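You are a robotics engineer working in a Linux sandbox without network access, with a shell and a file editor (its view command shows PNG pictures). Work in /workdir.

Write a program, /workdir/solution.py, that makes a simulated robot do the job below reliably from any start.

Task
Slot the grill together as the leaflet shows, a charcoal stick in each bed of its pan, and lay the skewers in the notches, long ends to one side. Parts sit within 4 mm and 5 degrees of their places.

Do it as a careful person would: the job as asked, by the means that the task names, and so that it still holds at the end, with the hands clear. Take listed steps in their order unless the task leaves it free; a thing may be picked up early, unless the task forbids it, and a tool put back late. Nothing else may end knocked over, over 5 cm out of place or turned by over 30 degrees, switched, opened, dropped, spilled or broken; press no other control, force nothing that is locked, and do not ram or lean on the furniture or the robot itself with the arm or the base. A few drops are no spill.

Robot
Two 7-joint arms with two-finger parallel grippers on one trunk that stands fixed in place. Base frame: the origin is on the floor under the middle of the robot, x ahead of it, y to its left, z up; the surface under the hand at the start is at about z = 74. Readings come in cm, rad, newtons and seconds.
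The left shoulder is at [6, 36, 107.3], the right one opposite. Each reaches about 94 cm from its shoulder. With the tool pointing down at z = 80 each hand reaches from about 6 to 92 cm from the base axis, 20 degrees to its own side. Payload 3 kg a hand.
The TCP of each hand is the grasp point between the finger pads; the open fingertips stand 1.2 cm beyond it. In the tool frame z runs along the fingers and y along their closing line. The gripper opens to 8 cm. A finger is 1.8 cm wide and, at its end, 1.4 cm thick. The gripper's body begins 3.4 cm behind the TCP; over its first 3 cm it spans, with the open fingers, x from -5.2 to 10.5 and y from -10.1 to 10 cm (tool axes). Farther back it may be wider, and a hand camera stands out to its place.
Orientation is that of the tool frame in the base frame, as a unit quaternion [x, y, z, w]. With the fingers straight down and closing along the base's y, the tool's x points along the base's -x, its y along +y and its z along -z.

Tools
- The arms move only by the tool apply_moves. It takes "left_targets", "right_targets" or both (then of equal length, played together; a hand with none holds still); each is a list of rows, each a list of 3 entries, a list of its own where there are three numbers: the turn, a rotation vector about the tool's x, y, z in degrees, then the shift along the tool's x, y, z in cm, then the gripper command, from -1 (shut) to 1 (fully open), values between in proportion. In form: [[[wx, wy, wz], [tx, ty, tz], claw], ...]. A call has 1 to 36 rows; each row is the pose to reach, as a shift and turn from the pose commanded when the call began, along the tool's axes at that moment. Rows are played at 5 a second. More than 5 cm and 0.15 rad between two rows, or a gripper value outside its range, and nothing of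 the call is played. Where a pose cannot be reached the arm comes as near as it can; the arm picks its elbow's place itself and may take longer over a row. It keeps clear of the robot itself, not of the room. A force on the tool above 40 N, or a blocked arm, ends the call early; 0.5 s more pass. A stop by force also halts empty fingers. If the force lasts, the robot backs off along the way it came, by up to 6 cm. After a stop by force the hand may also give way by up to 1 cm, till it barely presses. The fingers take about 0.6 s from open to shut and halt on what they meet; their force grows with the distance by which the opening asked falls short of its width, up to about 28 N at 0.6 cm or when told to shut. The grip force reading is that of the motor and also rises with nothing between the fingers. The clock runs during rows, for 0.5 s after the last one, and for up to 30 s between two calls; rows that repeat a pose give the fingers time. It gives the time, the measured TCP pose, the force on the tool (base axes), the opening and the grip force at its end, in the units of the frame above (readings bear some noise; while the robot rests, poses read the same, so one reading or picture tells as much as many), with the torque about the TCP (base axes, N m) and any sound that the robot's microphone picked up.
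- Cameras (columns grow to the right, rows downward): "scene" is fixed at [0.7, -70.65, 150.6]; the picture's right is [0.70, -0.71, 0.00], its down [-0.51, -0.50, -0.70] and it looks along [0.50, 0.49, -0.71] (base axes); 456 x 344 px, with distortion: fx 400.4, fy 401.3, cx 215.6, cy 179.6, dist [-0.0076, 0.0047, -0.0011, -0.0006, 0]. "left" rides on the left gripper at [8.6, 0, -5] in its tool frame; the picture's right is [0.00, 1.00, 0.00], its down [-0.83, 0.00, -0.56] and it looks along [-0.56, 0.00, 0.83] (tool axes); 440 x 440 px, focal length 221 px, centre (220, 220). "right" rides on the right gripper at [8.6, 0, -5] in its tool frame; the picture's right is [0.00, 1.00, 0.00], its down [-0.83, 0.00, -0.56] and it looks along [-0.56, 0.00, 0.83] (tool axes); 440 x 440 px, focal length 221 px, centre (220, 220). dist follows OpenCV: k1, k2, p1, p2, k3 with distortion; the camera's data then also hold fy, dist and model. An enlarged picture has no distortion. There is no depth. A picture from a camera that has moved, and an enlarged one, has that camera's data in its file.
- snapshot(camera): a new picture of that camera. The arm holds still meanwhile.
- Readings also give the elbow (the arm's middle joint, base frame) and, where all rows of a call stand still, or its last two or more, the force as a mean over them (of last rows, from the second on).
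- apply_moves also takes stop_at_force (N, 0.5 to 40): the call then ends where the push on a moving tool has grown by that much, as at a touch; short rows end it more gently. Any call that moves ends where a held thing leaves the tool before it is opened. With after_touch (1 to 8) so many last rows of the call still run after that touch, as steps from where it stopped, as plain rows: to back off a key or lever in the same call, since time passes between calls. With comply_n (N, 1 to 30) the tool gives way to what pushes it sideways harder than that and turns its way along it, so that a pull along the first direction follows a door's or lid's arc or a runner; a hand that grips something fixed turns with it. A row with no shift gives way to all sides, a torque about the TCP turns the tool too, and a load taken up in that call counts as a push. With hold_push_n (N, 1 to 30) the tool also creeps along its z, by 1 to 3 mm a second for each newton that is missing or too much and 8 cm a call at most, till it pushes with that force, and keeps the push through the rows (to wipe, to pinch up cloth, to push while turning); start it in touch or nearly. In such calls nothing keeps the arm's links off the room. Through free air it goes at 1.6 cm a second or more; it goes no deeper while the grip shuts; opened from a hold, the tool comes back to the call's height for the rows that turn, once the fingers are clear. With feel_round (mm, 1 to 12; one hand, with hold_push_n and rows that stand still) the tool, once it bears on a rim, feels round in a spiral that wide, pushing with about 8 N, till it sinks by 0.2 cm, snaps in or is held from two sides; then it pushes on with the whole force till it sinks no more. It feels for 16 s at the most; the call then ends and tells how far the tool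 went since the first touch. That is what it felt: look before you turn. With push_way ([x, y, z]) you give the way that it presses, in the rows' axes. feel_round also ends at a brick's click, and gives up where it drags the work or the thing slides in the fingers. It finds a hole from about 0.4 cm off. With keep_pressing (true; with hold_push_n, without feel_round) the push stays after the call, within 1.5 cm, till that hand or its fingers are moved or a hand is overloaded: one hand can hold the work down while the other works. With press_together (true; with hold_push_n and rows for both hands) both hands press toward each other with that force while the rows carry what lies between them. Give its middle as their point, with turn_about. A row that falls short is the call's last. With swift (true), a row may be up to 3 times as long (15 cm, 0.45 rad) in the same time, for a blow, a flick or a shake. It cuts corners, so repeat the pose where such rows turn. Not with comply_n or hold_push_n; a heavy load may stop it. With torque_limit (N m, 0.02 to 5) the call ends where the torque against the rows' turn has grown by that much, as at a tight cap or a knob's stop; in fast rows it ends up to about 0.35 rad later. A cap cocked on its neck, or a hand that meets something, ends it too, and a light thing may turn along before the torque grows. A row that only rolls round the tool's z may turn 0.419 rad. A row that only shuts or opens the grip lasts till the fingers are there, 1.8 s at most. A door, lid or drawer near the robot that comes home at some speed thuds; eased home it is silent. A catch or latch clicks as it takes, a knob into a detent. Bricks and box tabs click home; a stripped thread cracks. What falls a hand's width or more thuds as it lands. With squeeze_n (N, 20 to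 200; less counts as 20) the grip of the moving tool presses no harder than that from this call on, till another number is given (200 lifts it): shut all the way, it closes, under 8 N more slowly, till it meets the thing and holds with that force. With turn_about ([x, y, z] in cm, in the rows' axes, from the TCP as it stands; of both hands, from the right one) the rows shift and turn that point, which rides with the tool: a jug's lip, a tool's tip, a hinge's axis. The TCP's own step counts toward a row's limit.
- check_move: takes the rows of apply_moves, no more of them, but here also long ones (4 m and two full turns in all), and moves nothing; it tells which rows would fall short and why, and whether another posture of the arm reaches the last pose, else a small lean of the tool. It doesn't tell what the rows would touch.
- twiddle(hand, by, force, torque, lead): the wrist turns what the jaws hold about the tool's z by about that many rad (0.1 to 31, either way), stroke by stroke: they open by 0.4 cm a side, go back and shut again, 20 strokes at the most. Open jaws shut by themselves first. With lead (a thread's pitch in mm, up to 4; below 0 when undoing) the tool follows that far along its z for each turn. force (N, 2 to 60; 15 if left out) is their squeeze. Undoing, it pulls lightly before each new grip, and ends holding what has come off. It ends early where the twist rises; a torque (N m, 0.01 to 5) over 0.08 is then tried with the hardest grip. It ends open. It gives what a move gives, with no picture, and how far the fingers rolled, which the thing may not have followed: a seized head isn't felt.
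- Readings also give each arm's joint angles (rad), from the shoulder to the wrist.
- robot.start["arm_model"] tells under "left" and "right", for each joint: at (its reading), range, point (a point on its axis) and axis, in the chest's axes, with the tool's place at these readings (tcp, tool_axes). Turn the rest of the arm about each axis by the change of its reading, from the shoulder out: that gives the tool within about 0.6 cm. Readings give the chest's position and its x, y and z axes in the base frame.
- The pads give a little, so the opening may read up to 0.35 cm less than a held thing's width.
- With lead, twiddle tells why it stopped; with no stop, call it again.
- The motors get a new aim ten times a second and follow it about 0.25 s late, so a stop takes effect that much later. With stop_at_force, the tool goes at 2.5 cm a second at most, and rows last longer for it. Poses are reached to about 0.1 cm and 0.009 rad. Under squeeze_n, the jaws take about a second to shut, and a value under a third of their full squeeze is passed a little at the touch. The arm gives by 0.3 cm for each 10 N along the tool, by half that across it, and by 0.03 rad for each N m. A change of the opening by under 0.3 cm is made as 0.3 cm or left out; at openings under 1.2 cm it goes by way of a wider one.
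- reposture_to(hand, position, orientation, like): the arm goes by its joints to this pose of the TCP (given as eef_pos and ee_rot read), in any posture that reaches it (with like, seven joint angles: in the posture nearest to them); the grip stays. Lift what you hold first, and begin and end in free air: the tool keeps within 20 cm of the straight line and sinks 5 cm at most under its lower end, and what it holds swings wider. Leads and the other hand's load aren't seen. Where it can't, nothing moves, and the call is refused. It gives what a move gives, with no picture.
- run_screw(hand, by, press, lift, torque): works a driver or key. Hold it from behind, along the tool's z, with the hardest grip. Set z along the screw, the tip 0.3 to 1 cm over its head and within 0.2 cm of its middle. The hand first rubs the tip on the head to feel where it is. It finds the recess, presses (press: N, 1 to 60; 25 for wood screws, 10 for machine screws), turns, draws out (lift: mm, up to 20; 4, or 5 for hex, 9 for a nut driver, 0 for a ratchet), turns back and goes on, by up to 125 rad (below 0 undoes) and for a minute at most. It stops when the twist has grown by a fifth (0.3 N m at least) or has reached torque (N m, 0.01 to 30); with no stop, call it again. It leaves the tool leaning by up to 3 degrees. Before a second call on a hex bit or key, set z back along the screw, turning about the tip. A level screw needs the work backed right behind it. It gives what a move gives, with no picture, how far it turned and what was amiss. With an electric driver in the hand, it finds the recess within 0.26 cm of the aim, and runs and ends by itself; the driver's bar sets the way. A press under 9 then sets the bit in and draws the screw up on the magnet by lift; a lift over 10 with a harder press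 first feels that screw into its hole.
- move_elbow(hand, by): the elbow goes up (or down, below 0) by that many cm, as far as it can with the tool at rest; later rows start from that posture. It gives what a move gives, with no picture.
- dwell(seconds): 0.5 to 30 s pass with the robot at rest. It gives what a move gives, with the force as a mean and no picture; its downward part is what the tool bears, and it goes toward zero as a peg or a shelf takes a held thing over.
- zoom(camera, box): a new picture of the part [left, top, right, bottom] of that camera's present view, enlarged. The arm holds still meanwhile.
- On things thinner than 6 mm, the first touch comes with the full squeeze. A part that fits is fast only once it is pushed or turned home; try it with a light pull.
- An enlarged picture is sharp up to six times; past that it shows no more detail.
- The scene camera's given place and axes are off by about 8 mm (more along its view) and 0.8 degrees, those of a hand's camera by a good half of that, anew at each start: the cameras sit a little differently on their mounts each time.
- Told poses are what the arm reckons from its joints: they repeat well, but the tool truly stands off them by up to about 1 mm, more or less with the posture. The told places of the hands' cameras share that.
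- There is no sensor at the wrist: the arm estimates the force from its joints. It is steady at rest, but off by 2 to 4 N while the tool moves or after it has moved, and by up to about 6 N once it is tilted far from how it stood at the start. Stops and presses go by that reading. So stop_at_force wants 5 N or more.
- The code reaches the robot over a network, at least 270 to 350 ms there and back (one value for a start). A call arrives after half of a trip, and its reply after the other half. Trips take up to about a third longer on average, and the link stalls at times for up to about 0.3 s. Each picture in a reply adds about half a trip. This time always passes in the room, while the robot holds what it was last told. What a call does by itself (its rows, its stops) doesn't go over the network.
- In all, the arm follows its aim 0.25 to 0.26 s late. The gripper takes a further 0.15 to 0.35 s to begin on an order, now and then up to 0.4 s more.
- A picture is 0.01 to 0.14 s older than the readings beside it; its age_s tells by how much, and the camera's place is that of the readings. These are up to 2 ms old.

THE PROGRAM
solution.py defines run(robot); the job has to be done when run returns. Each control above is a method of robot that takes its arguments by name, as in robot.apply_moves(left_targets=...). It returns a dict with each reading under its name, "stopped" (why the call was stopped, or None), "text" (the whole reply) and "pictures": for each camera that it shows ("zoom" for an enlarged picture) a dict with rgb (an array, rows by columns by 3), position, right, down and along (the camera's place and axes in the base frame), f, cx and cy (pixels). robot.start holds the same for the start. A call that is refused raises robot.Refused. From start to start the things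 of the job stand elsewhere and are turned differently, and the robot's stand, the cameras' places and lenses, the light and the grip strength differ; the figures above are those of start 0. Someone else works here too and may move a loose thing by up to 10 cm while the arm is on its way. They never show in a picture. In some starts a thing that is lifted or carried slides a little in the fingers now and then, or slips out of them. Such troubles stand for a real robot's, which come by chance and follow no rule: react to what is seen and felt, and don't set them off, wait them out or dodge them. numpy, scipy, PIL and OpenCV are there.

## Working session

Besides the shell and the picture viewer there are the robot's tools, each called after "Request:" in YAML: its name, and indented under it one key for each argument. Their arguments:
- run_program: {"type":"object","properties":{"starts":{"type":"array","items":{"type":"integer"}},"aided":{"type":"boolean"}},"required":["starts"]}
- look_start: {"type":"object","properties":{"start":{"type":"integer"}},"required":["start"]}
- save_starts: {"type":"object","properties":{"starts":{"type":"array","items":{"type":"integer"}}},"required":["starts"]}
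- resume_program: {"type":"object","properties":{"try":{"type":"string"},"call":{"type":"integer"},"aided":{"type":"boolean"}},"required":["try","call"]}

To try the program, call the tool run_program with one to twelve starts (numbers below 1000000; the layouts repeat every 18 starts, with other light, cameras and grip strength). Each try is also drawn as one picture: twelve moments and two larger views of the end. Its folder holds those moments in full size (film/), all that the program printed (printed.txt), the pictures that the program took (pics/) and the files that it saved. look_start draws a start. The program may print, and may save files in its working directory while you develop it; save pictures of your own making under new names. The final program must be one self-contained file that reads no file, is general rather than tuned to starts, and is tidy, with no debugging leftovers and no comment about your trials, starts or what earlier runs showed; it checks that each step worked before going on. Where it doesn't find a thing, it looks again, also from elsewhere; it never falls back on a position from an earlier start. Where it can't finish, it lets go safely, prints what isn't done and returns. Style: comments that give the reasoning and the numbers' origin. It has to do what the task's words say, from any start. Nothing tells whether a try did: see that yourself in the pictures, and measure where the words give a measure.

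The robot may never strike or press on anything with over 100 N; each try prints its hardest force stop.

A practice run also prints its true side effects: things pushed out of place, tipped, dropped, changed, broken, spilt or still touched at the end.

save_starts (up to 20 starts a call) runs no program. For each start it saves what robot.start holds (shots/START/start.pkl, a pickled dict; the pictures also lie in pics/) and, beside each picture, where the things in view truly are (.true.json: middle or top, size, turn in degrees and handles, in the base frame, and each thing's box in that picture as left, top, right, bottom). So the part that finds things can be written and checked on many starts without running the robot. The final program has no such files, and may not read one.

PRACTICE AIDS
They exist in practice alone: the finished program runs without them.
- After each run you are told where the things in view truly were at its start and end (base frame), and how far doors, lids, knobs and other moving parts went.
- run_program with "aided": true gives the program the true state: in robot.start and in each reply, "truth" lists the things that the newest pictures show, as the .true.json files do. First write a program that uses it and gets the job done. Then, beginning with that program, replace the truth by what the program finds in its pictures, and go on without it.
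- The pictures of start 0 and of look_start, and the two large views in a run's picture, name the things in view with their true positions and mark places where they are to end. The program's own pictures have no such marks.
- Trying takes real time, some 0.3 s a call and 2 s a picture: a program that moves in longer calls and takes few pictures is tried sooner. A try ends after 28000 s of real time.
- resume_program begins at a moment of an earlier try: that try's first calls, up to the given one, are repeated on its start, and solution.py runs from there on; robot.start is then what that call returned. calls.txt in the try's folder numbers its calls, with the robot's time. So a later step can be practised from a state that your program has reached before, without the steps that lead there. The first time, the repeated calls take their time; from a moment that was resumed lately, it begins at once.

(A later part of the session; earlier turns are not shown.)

```bash
cd /workdir && ls && wc -l src/*.py solution.py && free -m
```

```text
__pycache__
dev
pics
runs
shots
solution.py
src
start0
   185 src/a_geom.py
   174 src/b_shapes.py
   264 src/c_view.py
   342 src/d_world.py
   191 src/e_arm.py
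   441 src/f_plan.py
   426 src/g_job.py
  2092 solution.py
  4115 total
               total        used        free      shared  buff/cache   available
Mem:            3984         316        3433          13         466        3668
Swap:              0           0           0
```

Request:
run_program:
  starts: [42,43,44,45,46,47]
  aided: true

```text
start 42: the program ran to its end; ended at 1602 s after 618 calls; force stops 0; side effects: none; picture: runs/035_start42/film.png
truly, at the start (base frame, cm): grill base middle [75.1, -11.6, 76.0], turned -179.0 degrees; grill end plate middle [61.7, 10.3, 79.8], turned -92.0 degrees; notched side plate middle [62.0, 18.3, 78.6], turned -2.0 degrees; grill end plate middle [61.6, 6.3, 79.8], turned -92.0 degrees; notched side plate middle [61.9, 14.3, 78.6], turned -2.0 degrees; charcoal pan middle [48.9, -13.6, 75.2], turned -94.0 degrees; charcoal stick middle [44.4, 9.5, 75.5], turned 90.0 degrees; charcoal stick middle [61.2, 31.5, 75.5], turned -24.0 degrees; charcoal stick middle [83.2, 4.5, 75.5], turned -137.0 degrees; charcoal stick middle [89.2, 25.4, 75.5], turned -2.0 degrees; pork skewer middle [48.1, -52.2, 76.1], turned 13.0 degrees; pork skewer middle [52.3, -51.2, 76.1], turned 13.0 degrees; pork skewer middle [56.5, -50.3, 76.1], turned 13.0 degrees; pork skewer middle [60.7, -49.3, 76.1], turned 13.0 degrees; pork skewer middle [69.8, -29.6, 75.1], turned 67.0 degrees; pork skewer middle [69.1, -47.4, 76.1], turned 13.0 degrees
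truly, at the end (base frame, cm): grill base middle [70.7, -10.0, 76.0], turned -119.0 degrees; grill end plate middle [76.8, 0.8, 80.6], turned -119.0 degrees; notched side plate middle [66.8, -7.9, 84.4], turned 61.0 degrees; grill end plate middle [64.8, -21.1, 80.6], turned -119.0 degrees; notched side plate middle [74.7, -12.3, 84.4], turned 61.0 degrees; charcoal pan middle [70.8, -10.3, 81.7], turned -119.0 degrees; charcoal stick middle [69.5, -12.9, 82.4], turned 61.0 degrees; charcoal stick middle [72.1, -8.0, 82.4], turned -119.0 degrees; charcoal stick middle [66.9, -17.7, 82.4], turned -119.0 degrees; charcoal stick middle [74.7, -3.1, 82.4], turned 61.0 degrees; pork skewer middle [68.1, -8.6, 87.6], turned -119.0 degrees; pork skewer middle [63.1, -17.5, 87.6], turned -119.0 degrees; pork skewer middle [66.5, -11.6, 87.6], turned -119.0 degrees; pork skewer middle [65.0, -14.7, 87.6], turned -119.0 degrees; pork skewer middle [73.1, 0.3, 87.6], turned -119.0 degrees; pork skewer middle [69.7, -5.7, 87.6], turned -119.0 degrees
#201 Trouble: the charcoal stick is not where it should be.
#253 Trouble: the left arm did not get where it was sent.
#391 Trouble: the skewer is not where it should be.
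#494 Trouble: the skewer has slid in the fingers.
The grill is built and laid.
calls 618 time 1602 cpu 115

start 43: the program ran to its end; ended at 1066 s after 411 calls; force stops 0; side effects: none; picture: runs/035_start43/film.png
truly, at the start (base frame, cm): grill base middle [65.5, 2.4, 76.0], turned -87.0 degrees; grill end plate middle [58.9, 29.8, 79.8], turned -95.0 degrees; notched side plate middle [59.6, 37.8, 78.6], turned -5.0 degrees; grill end plate middle [58.6, 25.8, 79.8], turned -95.0 degrees; notched side plate middle [59.3, 33.8, 78.6], turned -5.0 degrees; charcoal pan middle [47.6, 3.1, 75.2], turned 75.0 degrees; charcoal stick middle [45.6, 49.7, 75.5], turned 39.0 degrees; charcoal stick middle [43.2, 22.8, 75.5], turned 173.0 degrees; charcoal stick middle [62.3, 52.5, 75.5], turned 53.0 degrees; charcoal stick middle [81.5, 12.2, 75.5], turned 66.0 degrees; pork skewer middle [49.2, -31.8, 76.1], turned 4.0 degrees; pork skewer middle [53.5, -31.5, 76.1], turned 4.0 degrees; pork skewer middle [57.8, -31.3, 76.1], turned 4.0 degrees; pork skewer middle [62.1, -31.0, 76.1], turned 4.0 degrees; pork skewer middle [66.4, -30.7, 76.1], turned 4.0 degrees; pork skewer middle [70.6, -30.4, 76.1], turned 4.0 degrees
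truly, at the end (base frame, cm): grill base middle [65.5, 2.4, 76.0], turned -87.0 degrees; grill end plate middle [64.8, 14.8, 80.6], turned -87.0 degrees; notched side plate middle [61.1, 2.0, 84.4], turned -86.0 degrees; grill end plate middle [66.3, -10.2, 80.6], turned -87.0 degrees; notched side plate middle [70.0, 2.6, 84.4], turned -87.0 degrees; charcoal pan middle [65.5, 2.3, 81.7], turned 93.0 degrees; charcoal stick middle [65.0, 10.6, 82.4], turned -87.0 degrees; charcoal stick middle [65.9, -6.0, 82.4], turned 93.0 degrees; charcoal stick middle [65.6, -0.5, 82.4], turned 94.0 degrees; charcoal stick middle [65.3, 5.0, 82.4], turned 93.0 degrees; pork skewer middle [62.5, 2.1, 87.6], turned -87.0 degrees; pork skewer middle [62.2, 5.5, 87.6], turned -87.0 degrees; pork skewer middle [62.6, -1.3, 87.6], turned -87.0 degrees; pork skewer middle [62.8, -4.7, 87.6], turned -87.0 degrees; pork skewer middle [61.6, 12.3, 87.6], turned -87.0 degrees; pork skewer middle [62.0, 8.9, 87.6], turned -87.0 degrees
#146 Trouble: the left arm did not get where it was sent.
The grill is built and laid.
calls 411 time 1065 cpu 73

start 44: the program ran to its end; ended at 963 s after 400 calls; force stops 0; side effects: none; picture: runs/035_start44/film.png
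truly, at the start (base frame, cm): grill base middle [67.0, -7.7, 76.0], turned -169.0 degrees; grill end plate middle [51.4, 11.8, 79.8], turned -89.0 degrees; notched side plate middle [51.3, 19.8, 78.6], turned 1.0 degrees; grill end plate middle [51.5, 7.8, 79.8], turned -89.0 degrees; notched side plate middle [51.4, 15.8, 78.6], turned 1.0 degrees; charcoal pan middle [33.0, -13.6, 75.2], turned -88.0 degrees; charcoal stick middle [42.7, 31.6, 75.5], turned -85.0 degrees; charcoal stick middle [42.9, -5.8, 75.5], turned -40.0 degrees; charcoal stick middle [80.3, 17.5, 75.5], turned 38.0 degrees; charcoal stick middle [67.1, 9.4, 75.5], turned 177.0 degrees; pork skewer middle [38.7, -50.5, 76.1], turned 9.0 degrees; pork skewer middle [43.0, -49.8, 76.1], turned 9.0 degrees; pork skewer middle [47.2, -49.1, 76.1], turned 9.0 degrees; pork skewer middle [53.4, -47.3, 76.1], turned 5.0 degrees; pork skewer middle [42.5, -23.8, 75.1], turned 178.0 degrees; pork skewer middle [60.0, -47.1, 76.1], turned 9.0 degrees
truly, at the end (base frame, cm): grill base middle [67.0, -7.7, 76.0], turned -169.0 degrees; grill end plate middle [79.2, -5.3, 80.6], turned -169.0 degrees; notched side plate middle [66.1, -3.3, 84.4], turned 11.0 degrees; grill end plate middle [54.7, -10.2, 80.6], turned -169.0 degrees; notched side plate middle [67.8, -12.2, 84.4], turned 11.0 degrees; charcoal pan middle [67.0, -7.8, 81.7], turned 11.0 degrees; charcoal stick middle [58.9, -9.4, 82.4], turned 11.0 degrees; charcoal stick middle [64.3, -8.3, 82.4], turned 11.0 degrees; charcoal stick middle [69.7, -7.3, 82.4], turned 12.0 degrees; charcoal stick middle [75.1, -6.2, 82.4], turned -168.0 degrees; pork skewer middle [64.3, -11.5, 87.6], turned 11.0 degrees; pork skewer middle [67.6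, -10.8, 87.6], turned 11.0 degrees; pork skewer middle [70.9, -10.2, 87.6], turned 11.0 degrees; pork skewer middle [77.6, -8.9, 87.6], turned 11.0 degrees; pork skewer middle [74.3, -9.5, 87.6], turned 11.0 degrees; pork skewer middle [60.9, -12.1, 87.6], turned 11.0 degrees
#104 Trouble: the charcoal stick is not where it should be.
The grill is built and laid.
calls 400 time 962 cpu 78

start 45: the program ran to its end; ended at 967 s after 388 calls; force stops 0; side effects: none; picture: runs/035_start45/film.png
truly, at the start (base frame, cm): grill base middle [75.5, 5.0, 76.0], turned -90.0 degrees; grill end plate middle [63.8, 28.7, 79.8], turned -97.0 degrees; notched side plate middle [64.8, 36.6, 78.6], turned -7.0 degrees; grill end plate middle [63.4, 24.7, 79.8], turned -97.0 degrees; notched side plate middle [64.3, 32.7, 78.6], turned -7.0 degrees; charcoal pan middle [56.8, 4.4, 75.2], turned -70.0 degrees; charcoal stick middle [64.8, 44.7, 75.5], turned -134.0 degrees; charcoal stick middle [85.4, 26.7, 75.5], turned 38.0 degrees; charcoal stick middle [68.5, 55.9, 75.5], turned -87.0 degrees; charcoal stick middle [86.4, 43.7, 75.5], turned -148.0 degrees; pork skewer middle [54.3, -26.8, 76.1], turned 170.0 degrees; pork skewer middle [60.6, -25.8, 76.1], turned -11.0 degrees; pork skewer middle [64.8, -26.6, 76.1], turned -11.0 degrees; pork skewer middle [69.0, -27.4, 76.1], turned -11.0 degrees; pork skewer middle [73.2, -28.3, 76.1], turned -11.0 degrees; pork skewer middle [77.7, -26.3, 76.1], turned -12.0 degrees
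truly, at the end (base frame, cm): grill base middle [74.0, 5.0, 76.0], turned -90.0 degrees; grill end plate middle [74.0, 17.5, 80.6], turned -90.0 degrees; notched side plate middle [69.5, 5.0, 84.4], turned -90.0 degrees; grill end plate middle [73.9, -7.5, 80.6], turned -90.0 degrees; notched side plate middle [78.4, 5.0, 84.4], turned -90.0 degrees; charcoal pan middle [74.0, 4.9, 81.7], turned -90.0 degrees; charcoal stick middle [74.1, 7.6, 82.4], turned -90.0 degrees; charcoal stick middle [74.1, 13.2, 82.4], turned 89.0 degrees; charcoal stick middle [73.9, -3.3, 82.4], turned -91.0 degrees; charcoal stick middle [74.0, 2.1, 82.4], turned -91.0 degrees; pork skewer middle [70.9, 15.2, 87.6], turned -90.0 degrees; pork skewer middle [70.8, 5.0, 87.6], turned -90.0 degrees; pork skewer middle [70.8, 8.4, 87.6], turned -90.0 degrees; pork skewer middle [70.7, -1.8, 87.6], turned -90.0 degrees; pork skewer middle [70.8, 1.6, 87.6], turned -90.0 degrees; pork skewer middle [70.7, -5.2, 87.6], turned -90.0 degrees
The grill is built and laid.
calls 388 time 966 cpu 67

start 46: the program ran to its end; ended at 1254 s after 453 calls; force stops 0; side effects: none; picture: runs/035_start46/film.png
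truly, at the start (base frame, cm): grill base middle [63.6, -10.2, 76.0], turned -85.0 degrees; grill end plate middle [68.3, 14.2, 79.8], turned -94.0 degrees; notched side plate middle [68.9, 22.2, 78.6], turned -4.0 degrees; grill end plate middle [68.0, 10.2, 79.8], turned -94.0 degrees; notched side plate middle [68.6, 18.2, 78.6], turned -4.0 degrees; charcoal pan middle [47.2, -5.9, 75.2], turned -87.0 degrees; charcoal stick middle [44.8, 21.7, 75.5], turned 124.0 degrees; charcoal stick middle [43.3, 12.6, 75.5], turned -109.0 degrees; charcoal stick middle [53.7, 36.6, 75.5], turned 133.0 degrees; charcoal stick middle [79.9, 32.8, 75.5], turned 177.0 degrees; pork skewer middle [49.2, -45.6, 76.1], turned 0.0 degrees; pork skewer middle [53.5, -45.6, 76.1], turned 0.0 degrees; pork skewer middle [42.7, -40.7, 75.1], turned -174.0 degrees; pork skewer middle [62.1, -45.5, 76.1], turned 0.0 degrees; pork skewer middle [66.4, -45.5, 76.1], turned 0.0 degrees; pork skewer middle [79.7, -14.4, 75.1], turned -173.0 degrees
truly, at the end (base frame, cm): grill base middle [63.6, -10.2, 76.0], turned -85.0 degrees; grill end plate middle [62.5, 2.3, 80.6], turned -85.0 degrees; notched side plate middle [68.9, 22.2, 78.6], turned -4.0 degrees; grill end plate middle [64.7, -22.6, 80.6], turned -85.0 degrees; notched side plate middle [68.6, 18.2, 78.6], turned -4.0 degrees; charcoal pan middle [63.6, -10.2, 81.7], turned -85.0 degrees; charcoal stick middle [64.4, -18.5, 82.4], turned 95.0 degrees; charcoal stick middle [14.1, 14.4, 6.1], turned -176.0 degrees; charcoal stick middle [63.3, -7.5, 82.4], turned 95.0 degrees; charcoal stick middle [63.8, -13.0, 82.4], turned 96.0 degrees; pork skewer middle [49.2, -45.6, 76.1], turned 0.0 degrees; pork skewer middle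 [53.5, -45.6, 76.1], turned 0.0 degrees; pork skewer middle [42.7, -40.7, 75.1], turned -174.0 degrees; pork skewer middle [62.1, -45.5, 76.1], turned 0.0 degrees; pork skewer middle [66.4, -45.5, 76.1], turned 0.0 degrees; pork skewer middle [72.2, -29.9, 75.1], turned 90.0 degrees
#145 Trouble: the right arm did not get where it was sent.
#175 Trouble: the left arm did not get where it was sent.
#226 Trouble: the charcoal stick slipped out of the fingers.
#308 Trouble: no charcoal stick is to be seen.
#345 Trouble: no charcoal stick is to be seen.
#381 Trouble: no charcoal stick is to be seen.
#417 Trouble: no charcoal stick is to be seen.
#453 Trouble: no charcoal stick is to be seen.
Not done: 1 x charcoal stick, 2 x side plate, 7 x skewer.
calls 453 time 1253 cpu 212

start 47: the program ran to its end; ended at 1016 s after 406 calls; force stops 0; side effects: none; picture: runs/035_start47/film.png
truly, at the start (base frame, cm): grill base middle [58.1, -1.1, 76.0], turned -85.0 degrees; grill end plate middle [55.0, 22.7, 79.8], turned -89.0 degrees; notched side plate middle [54.9, 30.7, 78.6], turned 1.0 degrees; grill end plate middle [55.1, 18.7, 79.8], turned -89.0 degrees; notched side plate middle [54.9, 26.7, 78.6], turned 1.0 degrees; charcoal pan middle [40.0, 0.6, 75.2], turned 80.0 degrees; charcoal stick middle [42.8, 38.3, 75.5], turned 110.0 degrees; charcoal stick middle [66.2, 44.2, 75.5], turned -118.0 degrees; charcoal stick middle [33.8, 41.1, 75.5], turned 134.0 degrees; charcoal stick middle [53.1, 38.5, 75.5], turned 99.0 degrees; pork skewer middle [31.3, -24.7, 75.1], turned -1.0 degrees; pork skewer middle [41.4, -30.9, 76.1], turned -2.0 degrees; pork skewer middle [45.7, -31.0, 76.1], turned -2.0 degrees; pork skewer middle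 [50.0, -31.2, 76.1], turned -2.0 degrees; pork skewer middle [54.3, -31.3, 76.1], turned -2.0 degrees; pork skewer middle [58.6, -31.5, 76.1], turned -2.0 degrees
truly, at the end (base frame, cm): grill base middle [58.1, -1.1, 76.0], turned -85.0 degrees; grill end plate middle [56.9, 11.4, 80.6], turned -85.0 degrees; notched side plate middle [53.6, -1.4, 84.4], turned -85.0 degrees; grill end plate middle [59.3, -13.5, 80.6], turned -85.0 degrees; notched side plate middle [62.6, -0.6, 84.4], turned -85.0 degrees; charcoal pan middle [58.1, -1.2, 81.7], turned 95.0 degrees; charcoal stick middle [57.4, 7.1, 82.4], turned 95.0 degrees; charcoal stick middle [58.9, -9.5, 82.4], turned -85.0 degrees; charcoal stick middle [58.4, -4.2, 82.4], turned 95.0 degrees; charcoal stick middle [57.9, 1.5, 82.4], turned 95.0 degrees; pork skewer middle [56.0, -11.5, 87.6], turned -85.0 degrees; pork skewer middle [55.3, -4.7, 87.6], turned -85.0 degrees; pork skewer middle [55.6, -8.1, 87.6], turned -85.0 degrees; pork skewer middle [55.0, -1.3, 87.6], turned -85.0 degrees; pork skewer middle [54.6, 2.1, 87.6], turned -85.0 degrees; pork skewer middle [54.0, 8.8, 87.6], turned -85.0 degrees
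#142 Trouble: the charcoal stick is not where it should be.
The grill is built and laid.
calls 406 time 1015 cpu 75
```

```bash
cd /workdir && cat dev/lg.sh && dev/lg.sh 035_start46 135 235 | cut -c1-200 | tail -120
```

```text
#!/bin/sh
# lg.sh run from to [all]
f=/workdir/runs/$1/log.txt
awk -v a=$2 -v b=$3 '{n=substr($1,2)+0} n>=a && n<=b' $f | if [ "$4" = all ]; then cat; else grep -v search | awk '!/ play / || /gentle/'; fi | sed -E 's/ +/ /g; s/\[ /[/g; s/ \]/]/g; s/charcoal //; s/ t[0-9]+ / /; s/ elb \[[^]]*\]//; s/-0\. /0 /g; s/ gentle//' | cut -c1-150
#137 fit stick 1 [43.29 12.57 75.5] y161.4 step [0.11 0.1 0 0 0 -1.06] sup 1.00 err [-0.01 -0.03 -0.]
#139 play r 15 [43.29 12.57 79.12] y161.4 off 0.06 0.1 op 5.17 F [-0.9, -0.5, 2.1]
#140 fit stick 1 [43.29 12.6 75.49] y161.4 step [0. -0.02 -0.01 0 0 -0.02] sup 1.00 err [-0.01 0 -0.01]
#142 play r 10 [43.29 12.6 76.11] y161.4 off 0.11 0.1 op 5.17 F [-0.6, 0.5, 0.6]
#145 REPLY stopped in row 7 (right hand): the held thing left the tool; the commanded pose is now the measured one ['heard: thud']
#145 TROUBLE the right arm did not get where it was sent
#165 fit base 8 [63.64 -10.17 73.96] y-85.2 step [-0.02 -0.02 -0.04 0 -0.01 0.05] sup 0.83 err [0.04 0.03 -0.04]
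#165 fit leaflet 8 [86.06 -31.89 74.14] y-92.4 step [0.03 0.04 0.01 -0.01 -0.02 -0.05] sup 0.78 
#165 fit leaflet 8 [86.06 -31.89 74.13] y-92.4 step [0.02 0.04 0. 0 0 -0.02] sup 0.78 
#165 fit plate holder 8 [68.52 16.18 73.95] y-4.2 step [0.08 0.11 -0.05 -0.01 0. 0.02] sup 0.80 
#165 fit skewer board 8 [62.1 -45.47 73.95] y-179.8 step [0.01 0.01 -0.05 0. -0.01 0.01] sup 0.92 
#165 fit skewer board 8 [62.12 -45.45 74.] y-179.8 step [-0.01 0 0 0. 0 0.06] sup 0.92 
#165 fit skewer 8 [49.13 -42.48 76.11] y-89.5 step [-0.02 -0.01 0.06 0. -0.52 0.1] sup 0.94 err [-0.04 -0.03 0.04]
#165 fit skewer 8 [49.13 -42.51 76.05] y-89.6 step [0.01 -0.02 0. 0 -0.11 -0.01] sup 0.91 err [-0.05 -0.06 -0.04]
#165 fit skewer 8 [53.43 -42.49 76.1] y-89.5 step [-0.02 -0.02 0.05 0. -0.47 0.19] sup 0.88 err [-0.04 -0.04 0.03]
#165 fit skewer 8 [53.43 -42.52 76.05] y-89.6 step [0. -0.02 0. 0. -0.08 0.1] sup 0.88 err [-0.05 -0.07 -0.04]
#165 fit skewer 8 [43.02 -43.92 75.08] y95.8 step [-0.09 0 0.03 0 -1.06 -0.07] sup 0.72 err [0 -0.09 0.04]
#165 fit skewer 8 [43.01 -43.83 75.05] y95.9 step [0. 0 0. 0. -0.06 0.08] sup 0.68 err [-0.02 0. -0.04]
#165 fit skewer 8 [62.08 -42.49 76.12] y-89.8 step [0.04 0 0.07 0 -0.44 -0.04] sup 0.83 err [-0.01 -0.14 0.04]
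#165 fit skewer 8 [62.09 -42.49 76.05] y-89.7 step [0.04 0.01 0. 0. -0.07 0.02] sup 0.82 err [0. -0.14 -0.04]
#165 fit skewer 8 [66.38 -42.48 76.1] y-89.7 step [0.01 -0.01 0.05 0. -0.45 0.31] sup 0.78 err [0 -0.13 0.02]
#165 fit skewer 8 [66.4 -42.49 76.05] y-89.8 step [0.02 0.01 0. 0. -0.05 0.26] sup 0.80 err [0.01 -0.14 -0.04]
#165 fit skewer 8 [69. -29.92 75.04] y-0.4 step [-0.02 -0.01 -0.01 0 -0.67 -0.1] sup 0.76 err [-0.05 -0.04 -0.03]
#165 fit skewer 8 [69.01 -29.92 75.05] y-0.4 step [-0.01 -0.01 0. 0 -0.09 -0.09] sup 0.74 err [-0.04 -0.04 -0.04]
#165 fit skewer 8 [75. -42.47 76.09] y-89.7 step [-0.06 -0.04 0.04 0 0.26 0.39] sup 0.66 err [8.62 -0.12 -0.02]
#165 fit skewer 8 [75.03 -42.51 76.05] y-90.0 step [-0.01 -0.02 0. 0. 0 0.16] sup 0.66 err [8.63 -0.16 -0.05]
#165 fit stick 8 [53.87 36.51 75.49] y-137.0 step [0. 0. -0.01 0 0. -0.03] sup 0.99 err [0.17 -0.09 -0.01]
#165 fit stick 8 [53.87 36.51 75.5] y-137.0 step [0. 0.01 0 0 0. -0.01] sup 0.99 err [0.17 -0.09 -0.]
#165 fit stick 8 [79.96 32.77 75.5] y-92.9 step [0.02 0.01 0. 0 0 0.08] sup 0.96 err [0.06 -0.03 0.]
#165 fit stick 8 [79.96 32.77 75.5] y-93.0 step [0.01 0.01 0. 0 0 0.03] sup 0.96 err [0.06 -0.03 0.]
#165 fit stick 8 [64.41 -18.62 82.31] y-174.7 step [0 0.06 0 0. 0. -0.07] sup 0.80 err [0.01 -0.12 -0.09]
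#165 fit stick 8 [39.59 15.39 75.49] y-12.2 step [-0.09 -0.27 -0.01 0 0 6.28] sup 0.83 err [0.09 -0.01 -0.01]
#165 fit stick 8 [39.61 15.44 75.5] y-15.0 step [-0.09 -0.21 0 0 0 3.49] sup 0.68 err [0.11 0.04 -0.]
#165 fit stick 8 [39.57 15.42 75.32] y167.7 step [-0.17 -0.14 0.11 -1.26 -2.33 10.23] sup 0.83 err [0.07 0.02 -0.18]
#165 fit stick 8 [39.53 15.42 75.29] y165.7 step [-0.14 -0.12 0.09 -0.86 0.09 8.17] sup 0.80 err [0.03 0.02 -0.21]
#165 SEARCH3 stick [39.57 15.42 75.32] y167.7 up [0.01 0.04 1.] merit 1.74 err [0.07 0.02 -0.18] 0.7s
#165 PLAN left stick cost 0.1 from [79.96 32.77 75.5] y-93.0 to [63.86 -13.05 82.32] y-174.6 grip [0. 0. -0.62 0. 0. 0.] 0.4s
#168 fit stick 1 [79.85 32.78 75.49] y-92.7 step [0. -0.11 -0.01 0 0. 0.27] sup 1.00 err [-0.05 -0.02 -0.01]
#170 play l 15 [79.85 32.78 79.11] y87.3 off 0.03 0.5 op 5.19 F [1.6, 0.8, 1.0]
#171 fit stick 1 [79.85 32.81 75.48] y-92.7 step [-0.03 0 -0.02 0 0. 0.02] sup 1.00 err [-0.05 0.01 -0.02]
#173 play l 10 [79.85 32.81 76.1] y87.3 off 0.08 0.3 op 5.19 F [2.2, 0.3, 1.2]
#175 REPLY stopped in row 3 (left hand): the held thing left the tool; the commanded pose is now the measured one []
#175 TROUBLE the left arm did not get where it was sent
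#194 fit base 8 [63.64 -10.18 73.95] y-85.2 step [0.01 0 -0.05 0 0 0.] sup 0.81 err [0.04 0.02 -0.05]
#194 fit leaflet 8 [86.03 -31.91 74.14] y-92.3 step [0.02 -0.03 0.01 -0.01 -0.01 0.12] sup 0.81 
#194 fit leaflet 8 [86.04 -31.89 74.13] y-92.3 step [0. -0.01 0. 0 0 0.06] sup 0.80 
#194 fit plate holder 8 [68.5 16.17 73.95] y-4.2 step [-0.01 0 -0.05 -0.01 0 0.] sup 0.81 
#194 fit skewer board 8 [62.08 -45.48 73.95] y-179.8 step [0.04 0.03 -0.05 0.01 -0.02 -0.03] sup 0.96 
#194 fit skewer board 8 [62.11 -45.46 74.] y-179.7 step [0.01 0.01 0 0. 0 0.02] sup 0.95 
#194 fit skewer 8 [49.12 -42.49 76.13] y-89.5 step [0.01 -0.02 0.08 0 -0.59 -0.02] sup 0.97 err [-0.06 -0.04 0.06]
#194 fit skewer 8 [49.11 -42.51 76.06] y-89.6 step [0.04 -0.02 0.01 0 -0.14 -0.09] sup 0.90 err [-0.07 -0.06 -0.04]
#194 fit skewer 8 [53.43 -42.52 76.12] y-89.7 step [0.03 0 0.07 0 -0.68 -0.12] sup 0.88 err [-0.05 -0.07 0.06]
#194 fit skewer 8 [53.43 -42.53 76.05] y-89.6 step [0.04 0 0. 0 -0.12 -0.11] sup 0.87 err [-0.05 -0.08 -0.04]
#194 fit skewer 8 [43.01 -44.02 75.08] y95.7 step [-0.1 0.01 0.03 0 -1.08 -0.13] sup 0.79 err [0. -0.19 0.04]
#194 fit skewer 8 [43.01 -43.93 75.05] y95.9 step [-0.01 0.01 0. 0. -0.07 0.06] sup 0.69 err [-0.01 -0.09 -0.04]
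#194 fit skewer 8 [62.06 -42.48 76.13] y-89.8 step [-0.01 -0.02 0.08 0 -0.55 -0.] sup 0.79 err [-0.03 -0.13 0.06]
#194 fit skewer 8 [62.08 -42.5 76.05] y-89.7 step [0.01 0 0. 0. -0.09 0.07] sup 0.79 err [-0.01 -0.15 -0.04]
#194 fit skewer 8 [66.36 -42.44 76.1] y-89.8 step [-0.05 -0.04 0.05 0 -0.55 -0.01] sup 0.76 err [-0.03 -0.09 0.03]
#194 fit skewer 8 [66.38 -42.47 76.05] y-89.8 step [-0.01 -0.02 0. 0. -0.04 0.] sup 0.79 err [-0.01 -0.12 -0.05]
#194 fit skewer 8 [69. -29.94 75.03] y-0.2 step [0 -0.02 -0.02 0. -0.37 0.23] sup 0.81 err [-0.05 -0.05 -0.05]
#194 fit skewer 8 [69. -29.94 75.05] y-0.3 step [0. -0.02 0 0. -0.04 0.12] sup 0.79 err [-0.05 -0.05 -0.05]
#194 fit skewer 8 [74.98 -42.51 76.08] y-89.9 step [0.04 -0.02 0.03 0. 0.25 -0.16] sup 0.67 err [8.59 -0.16 -0.03]
#194 fit skewer 8 [75. -42.5 76.05] y-89.9 step [0.03 -0.01 0. 0. 0.04 -0.17] sup 0.65 err [8.6 -0.15 -0.05]
#194 fit stick 8 [53.87 36.51 75.49] y-137.1 step [0. 0 -0.01 0 0 -0.08] sup 0.99 err [0.17 -0.09 -0.01]
#194 fit stick 8 [53.87 36.51 75.5] y-137.0 step [0. 0 0 0 0 -0.05] sup 0.99 err [0.17 -0.09 -0.]
#194 fit stick 8 [39.58 15.38 75.49] y-12.3 step [-0.01 -0.01 -0.01 0 0 -0.14] sup 0.91 err [0.08 -0.02 -0.01]
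#194 fit stick 8 [39.58 15.38 75.5] y-12.2 step [-0.01 -0.01 0 0 0 -0.08] sup 0.91 err [0.08 -0.02 -0.]
#194 fit stick 8 [64.41 -18.62 82.3] y-175.1 step [0 0.06 -0.01 0. 0. -0.42] sup 0.86 err [0.01 -0.12 -0.1]
#194 fit stick 8 [81.67 32.58 75.5] y-81.1 step [0.22 -0.03 0 0 0 -2.46] sup 0.97 err [0.07 -0.02 -0.]
#194 fit stick 8 [81.68 32.65 75.5] y-79.8 step [0.16 -0.01 0 0 0. -1.17] sup 0.94 err [0.08 0.05 -0.]
#194 fit stick 8 [81.65 32.56 75.52] y-82.7 step [0.08 -0.05 -0.59 -6.83 1.07 -6.59] sup 0.95 err [0.05 -0.04 0.02]
#194 fit stick 8 [81.49 32.53 75.79] y-79.6 step [0.09 -0.1 -0.28 3.78 0.15 -3.2] sup 0.76 err [-0.11 -0.07 0.29]
#194 SEARCH3 stick [81.65 32.56 75.52] y-82.7 up [-0.25 -0.03 0.97] merit 1.89 err [0.05 -0.04 0.02] 0.6s
#214 fit base 18 [63.62 -10.19 73.97] y-85.1 step [0.01 -0.02 -0.03 0. 0 0.04] sup 0.82 err [0.02 0.01 -0.03]
#214 fit leaflet 18 [85.97 -31.92 74.16] y-92.2 step [0.01 -0.06 0.03 -0.01 -0.01 0.08] sup 0.80 
#214 fit leaflet 18 [85.99 -31.92 74.13] y-92.2 step [0.01 -0.03 0. 0 0 0.06] sup 0.80 
#214 fit plate holder 18 [68.49 16.17 73.97] y-4.1 step [-0.01 -0.01 -0.03 0 0 0.04] sup 0.77 
#214 fit plate holder 18 [68.49 16.17 73.97] y-4.1 step [-0.01 -0.01 -0.03 0 0 0.05] sup 0.77 
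#214 fit skewer board 18 [62.12 -45.46 73.96] y-179.8 step [-0.03 -0.01 -0.04 0. -0.02 0.03] sup 0.94 
#214 fit skewer board 18 [62.1 -45.46 74.] y-179.8 step [-0.02 -0.02 0 0. 0 0.03] sup 0.94 
#214 fit skewer 18 [49.14 -42.5 76.1] y-89.5 step [0.01 0.02 0.05 0. -0.45 0.02] sup 0.96 err [-0.03 -0.05 0.02]
#214 fit skewer 18 [49.13 -42.51 76.05] y-89.5 step [0.02 0.02 0. 0. -0.09 0.02] sup 0.91 err [-0.04 -0.06 -0.04]
#214 fit skewer 18 [53.45 -42.51 76.09] y-89.6 step [-0.02 0.03 0.04 0. -0.34 0.03] sup 0.90 err [-0.02 -0.06 0.01]
#214 fit skewer 18 [53.45 -42.52 76.05] y-89.6 step [-0.01 0.02 0. 0. -0.07 0.01] sup 0.89 err [-0.03 -0.07 -0.04]
#214 fit skewer 18 [43.04 -44.02 75.07] y95.8 step [0 -0.03 0.02 0. -1.09 0.11] sup 0.77 err [0.02 -0.19 0.03]
#214 fit skewer 18 [43.01 -44. 75.05] y95.8 step [0.03 0 0. 0. -0.12 0.13] sup 0.69 err [-0.01 -0.16 -0.04]
#214 fit skewer 18 [62.07 -42.46 76.12] y-89.7 step [-0.02 0.01 0.07 0. -0.46 0.11] sup 0.79 err [-0.02 -0.11 0.04]
#214 fit skewer 18 [62.08 -42.47 76.05] y-89.7 step [-0.01 0.02 0. 0. -0.1 0.15] sup 0.79 err [-0.01 -0.12 -0.04]
#214 fit skewer 18 [66.37 -42.43 76.09] y-89.7 step [-0.05 0 0.04 0. -0.46 0.11] sup 0.76 err [-0.01 -0.08 0.02]
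#214 fit skewer 18 [66.38 -42.46 76.05] y-89.7 step [-0.02 0. 0. 0. -0.06 0.12] sup 0.79 err [0 -0.11 -0.04]
#214 fit skewer 18 [69.01 -29.92 75.05] y-0.2 step [0.01 0.02 0. 0. -0.26 0.02] sup 0.80 err [-0.04 -0.03 -0.03]
#214 fit skewer 18 [69.01 -29.93 75.05] y-0.2 step [0.01 0.01 0. 0. -0.08 0.02] sup 0.80 err [-0.04 -0.04 -0.04]
#214 fit skewer 18 [74.99 -42.5 76.06] y-89.5 step [-0.01 0.01 0.01 0 0.57 0.37] sup 0.69 err [8.62 -0.15 -0.08]
#214 fit skewer 18 [75. -42.51 76.05] y-89.8 step [0 0.01 0. 0 0.03 0.1] sup 0.70 err [8.61 -0.16 -0.05]
#214 fit stick 18 [53.84 36.52 75.5] y-137.2 step [0.01 -0.03 0 0 0. -0.16] sup 1.00 err [0.14 -0.08 -0.]
#214 fit stick 18 [53.84 36.52 75.5] y-137.2 step [0.01 -0.03 0 0 0. -0.13] sup 1.00 err [0.14 -0.08 -0.]
#214 fit stick 18 [39.55 15.41 75.49] y-12.2 step [-0.03 0.03 -0.01 0. 0. 0.13] sup 0.93 err [0.05 0.01 -0.01]
#214 fit stick 18 [39.56 15.41 75.5] y-12.2 step [-0.03 0.03 0 0. 0. 0.12] sup 0.92 err [0.06 0.01 -0.]
#214 fit stick 18 [81.67 32.58 75.51] y-80.7 step [0. 0 0.01 0. 0 0.32] sup 0.98 err [0.07 -0.02 0.01]
#214 fit stick 18 [81.67 32.58 75.5] y-80.8 step [0. 0 0. 0. 0 0.22] sup 0.98 err [0.07 -0.02 0.]
#214 fit stick 18 [64.41 -18.6 82.32] y-174.9 step [-0.03 0.03 0 0. 0. -0.31] sup 0.85 err [0.01 -0.1 -0.08]
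#214 PLAN right stick cost 0.1 from [39.55 15.41 75.49] y-12.2 to [63.84 -13.07 82.34] y5.5 grip [0. 0. -0.62 0 0 -180.] 0.4s
#218 fit stick 1 [39.43 15.39 75.5] y-12.4 step [-0.12 -0.05 0 0 0 -0.19] sup 1.00 err [-0.07 -0.01 -0.]
#220 play r 15 [39.43 15.39 79.12] y-12.4 off 0.06 0.3 op 5.19 F [0.1, -1.1, 0.0]
#221 fit stick 1 [39.41 15.38 75.49] y-12.4 step [-0.02 -0.02 -0.01 0. 0 -0.01] sup 1.00 err [-0.09 -0.02 -0.01]
#223 play r 10 [39.41 15.38 76.11] y-12.4 off 0.06 0.4 op 5.19 F [-0.6, 0.6, 0.6]
#226 REPLY stopped in row 5 (right hand): the held thing left the tool; the commanded pose is now the measured one ['heard: thud']
#226 TROUBLE the stick slipped out of the fingers
```

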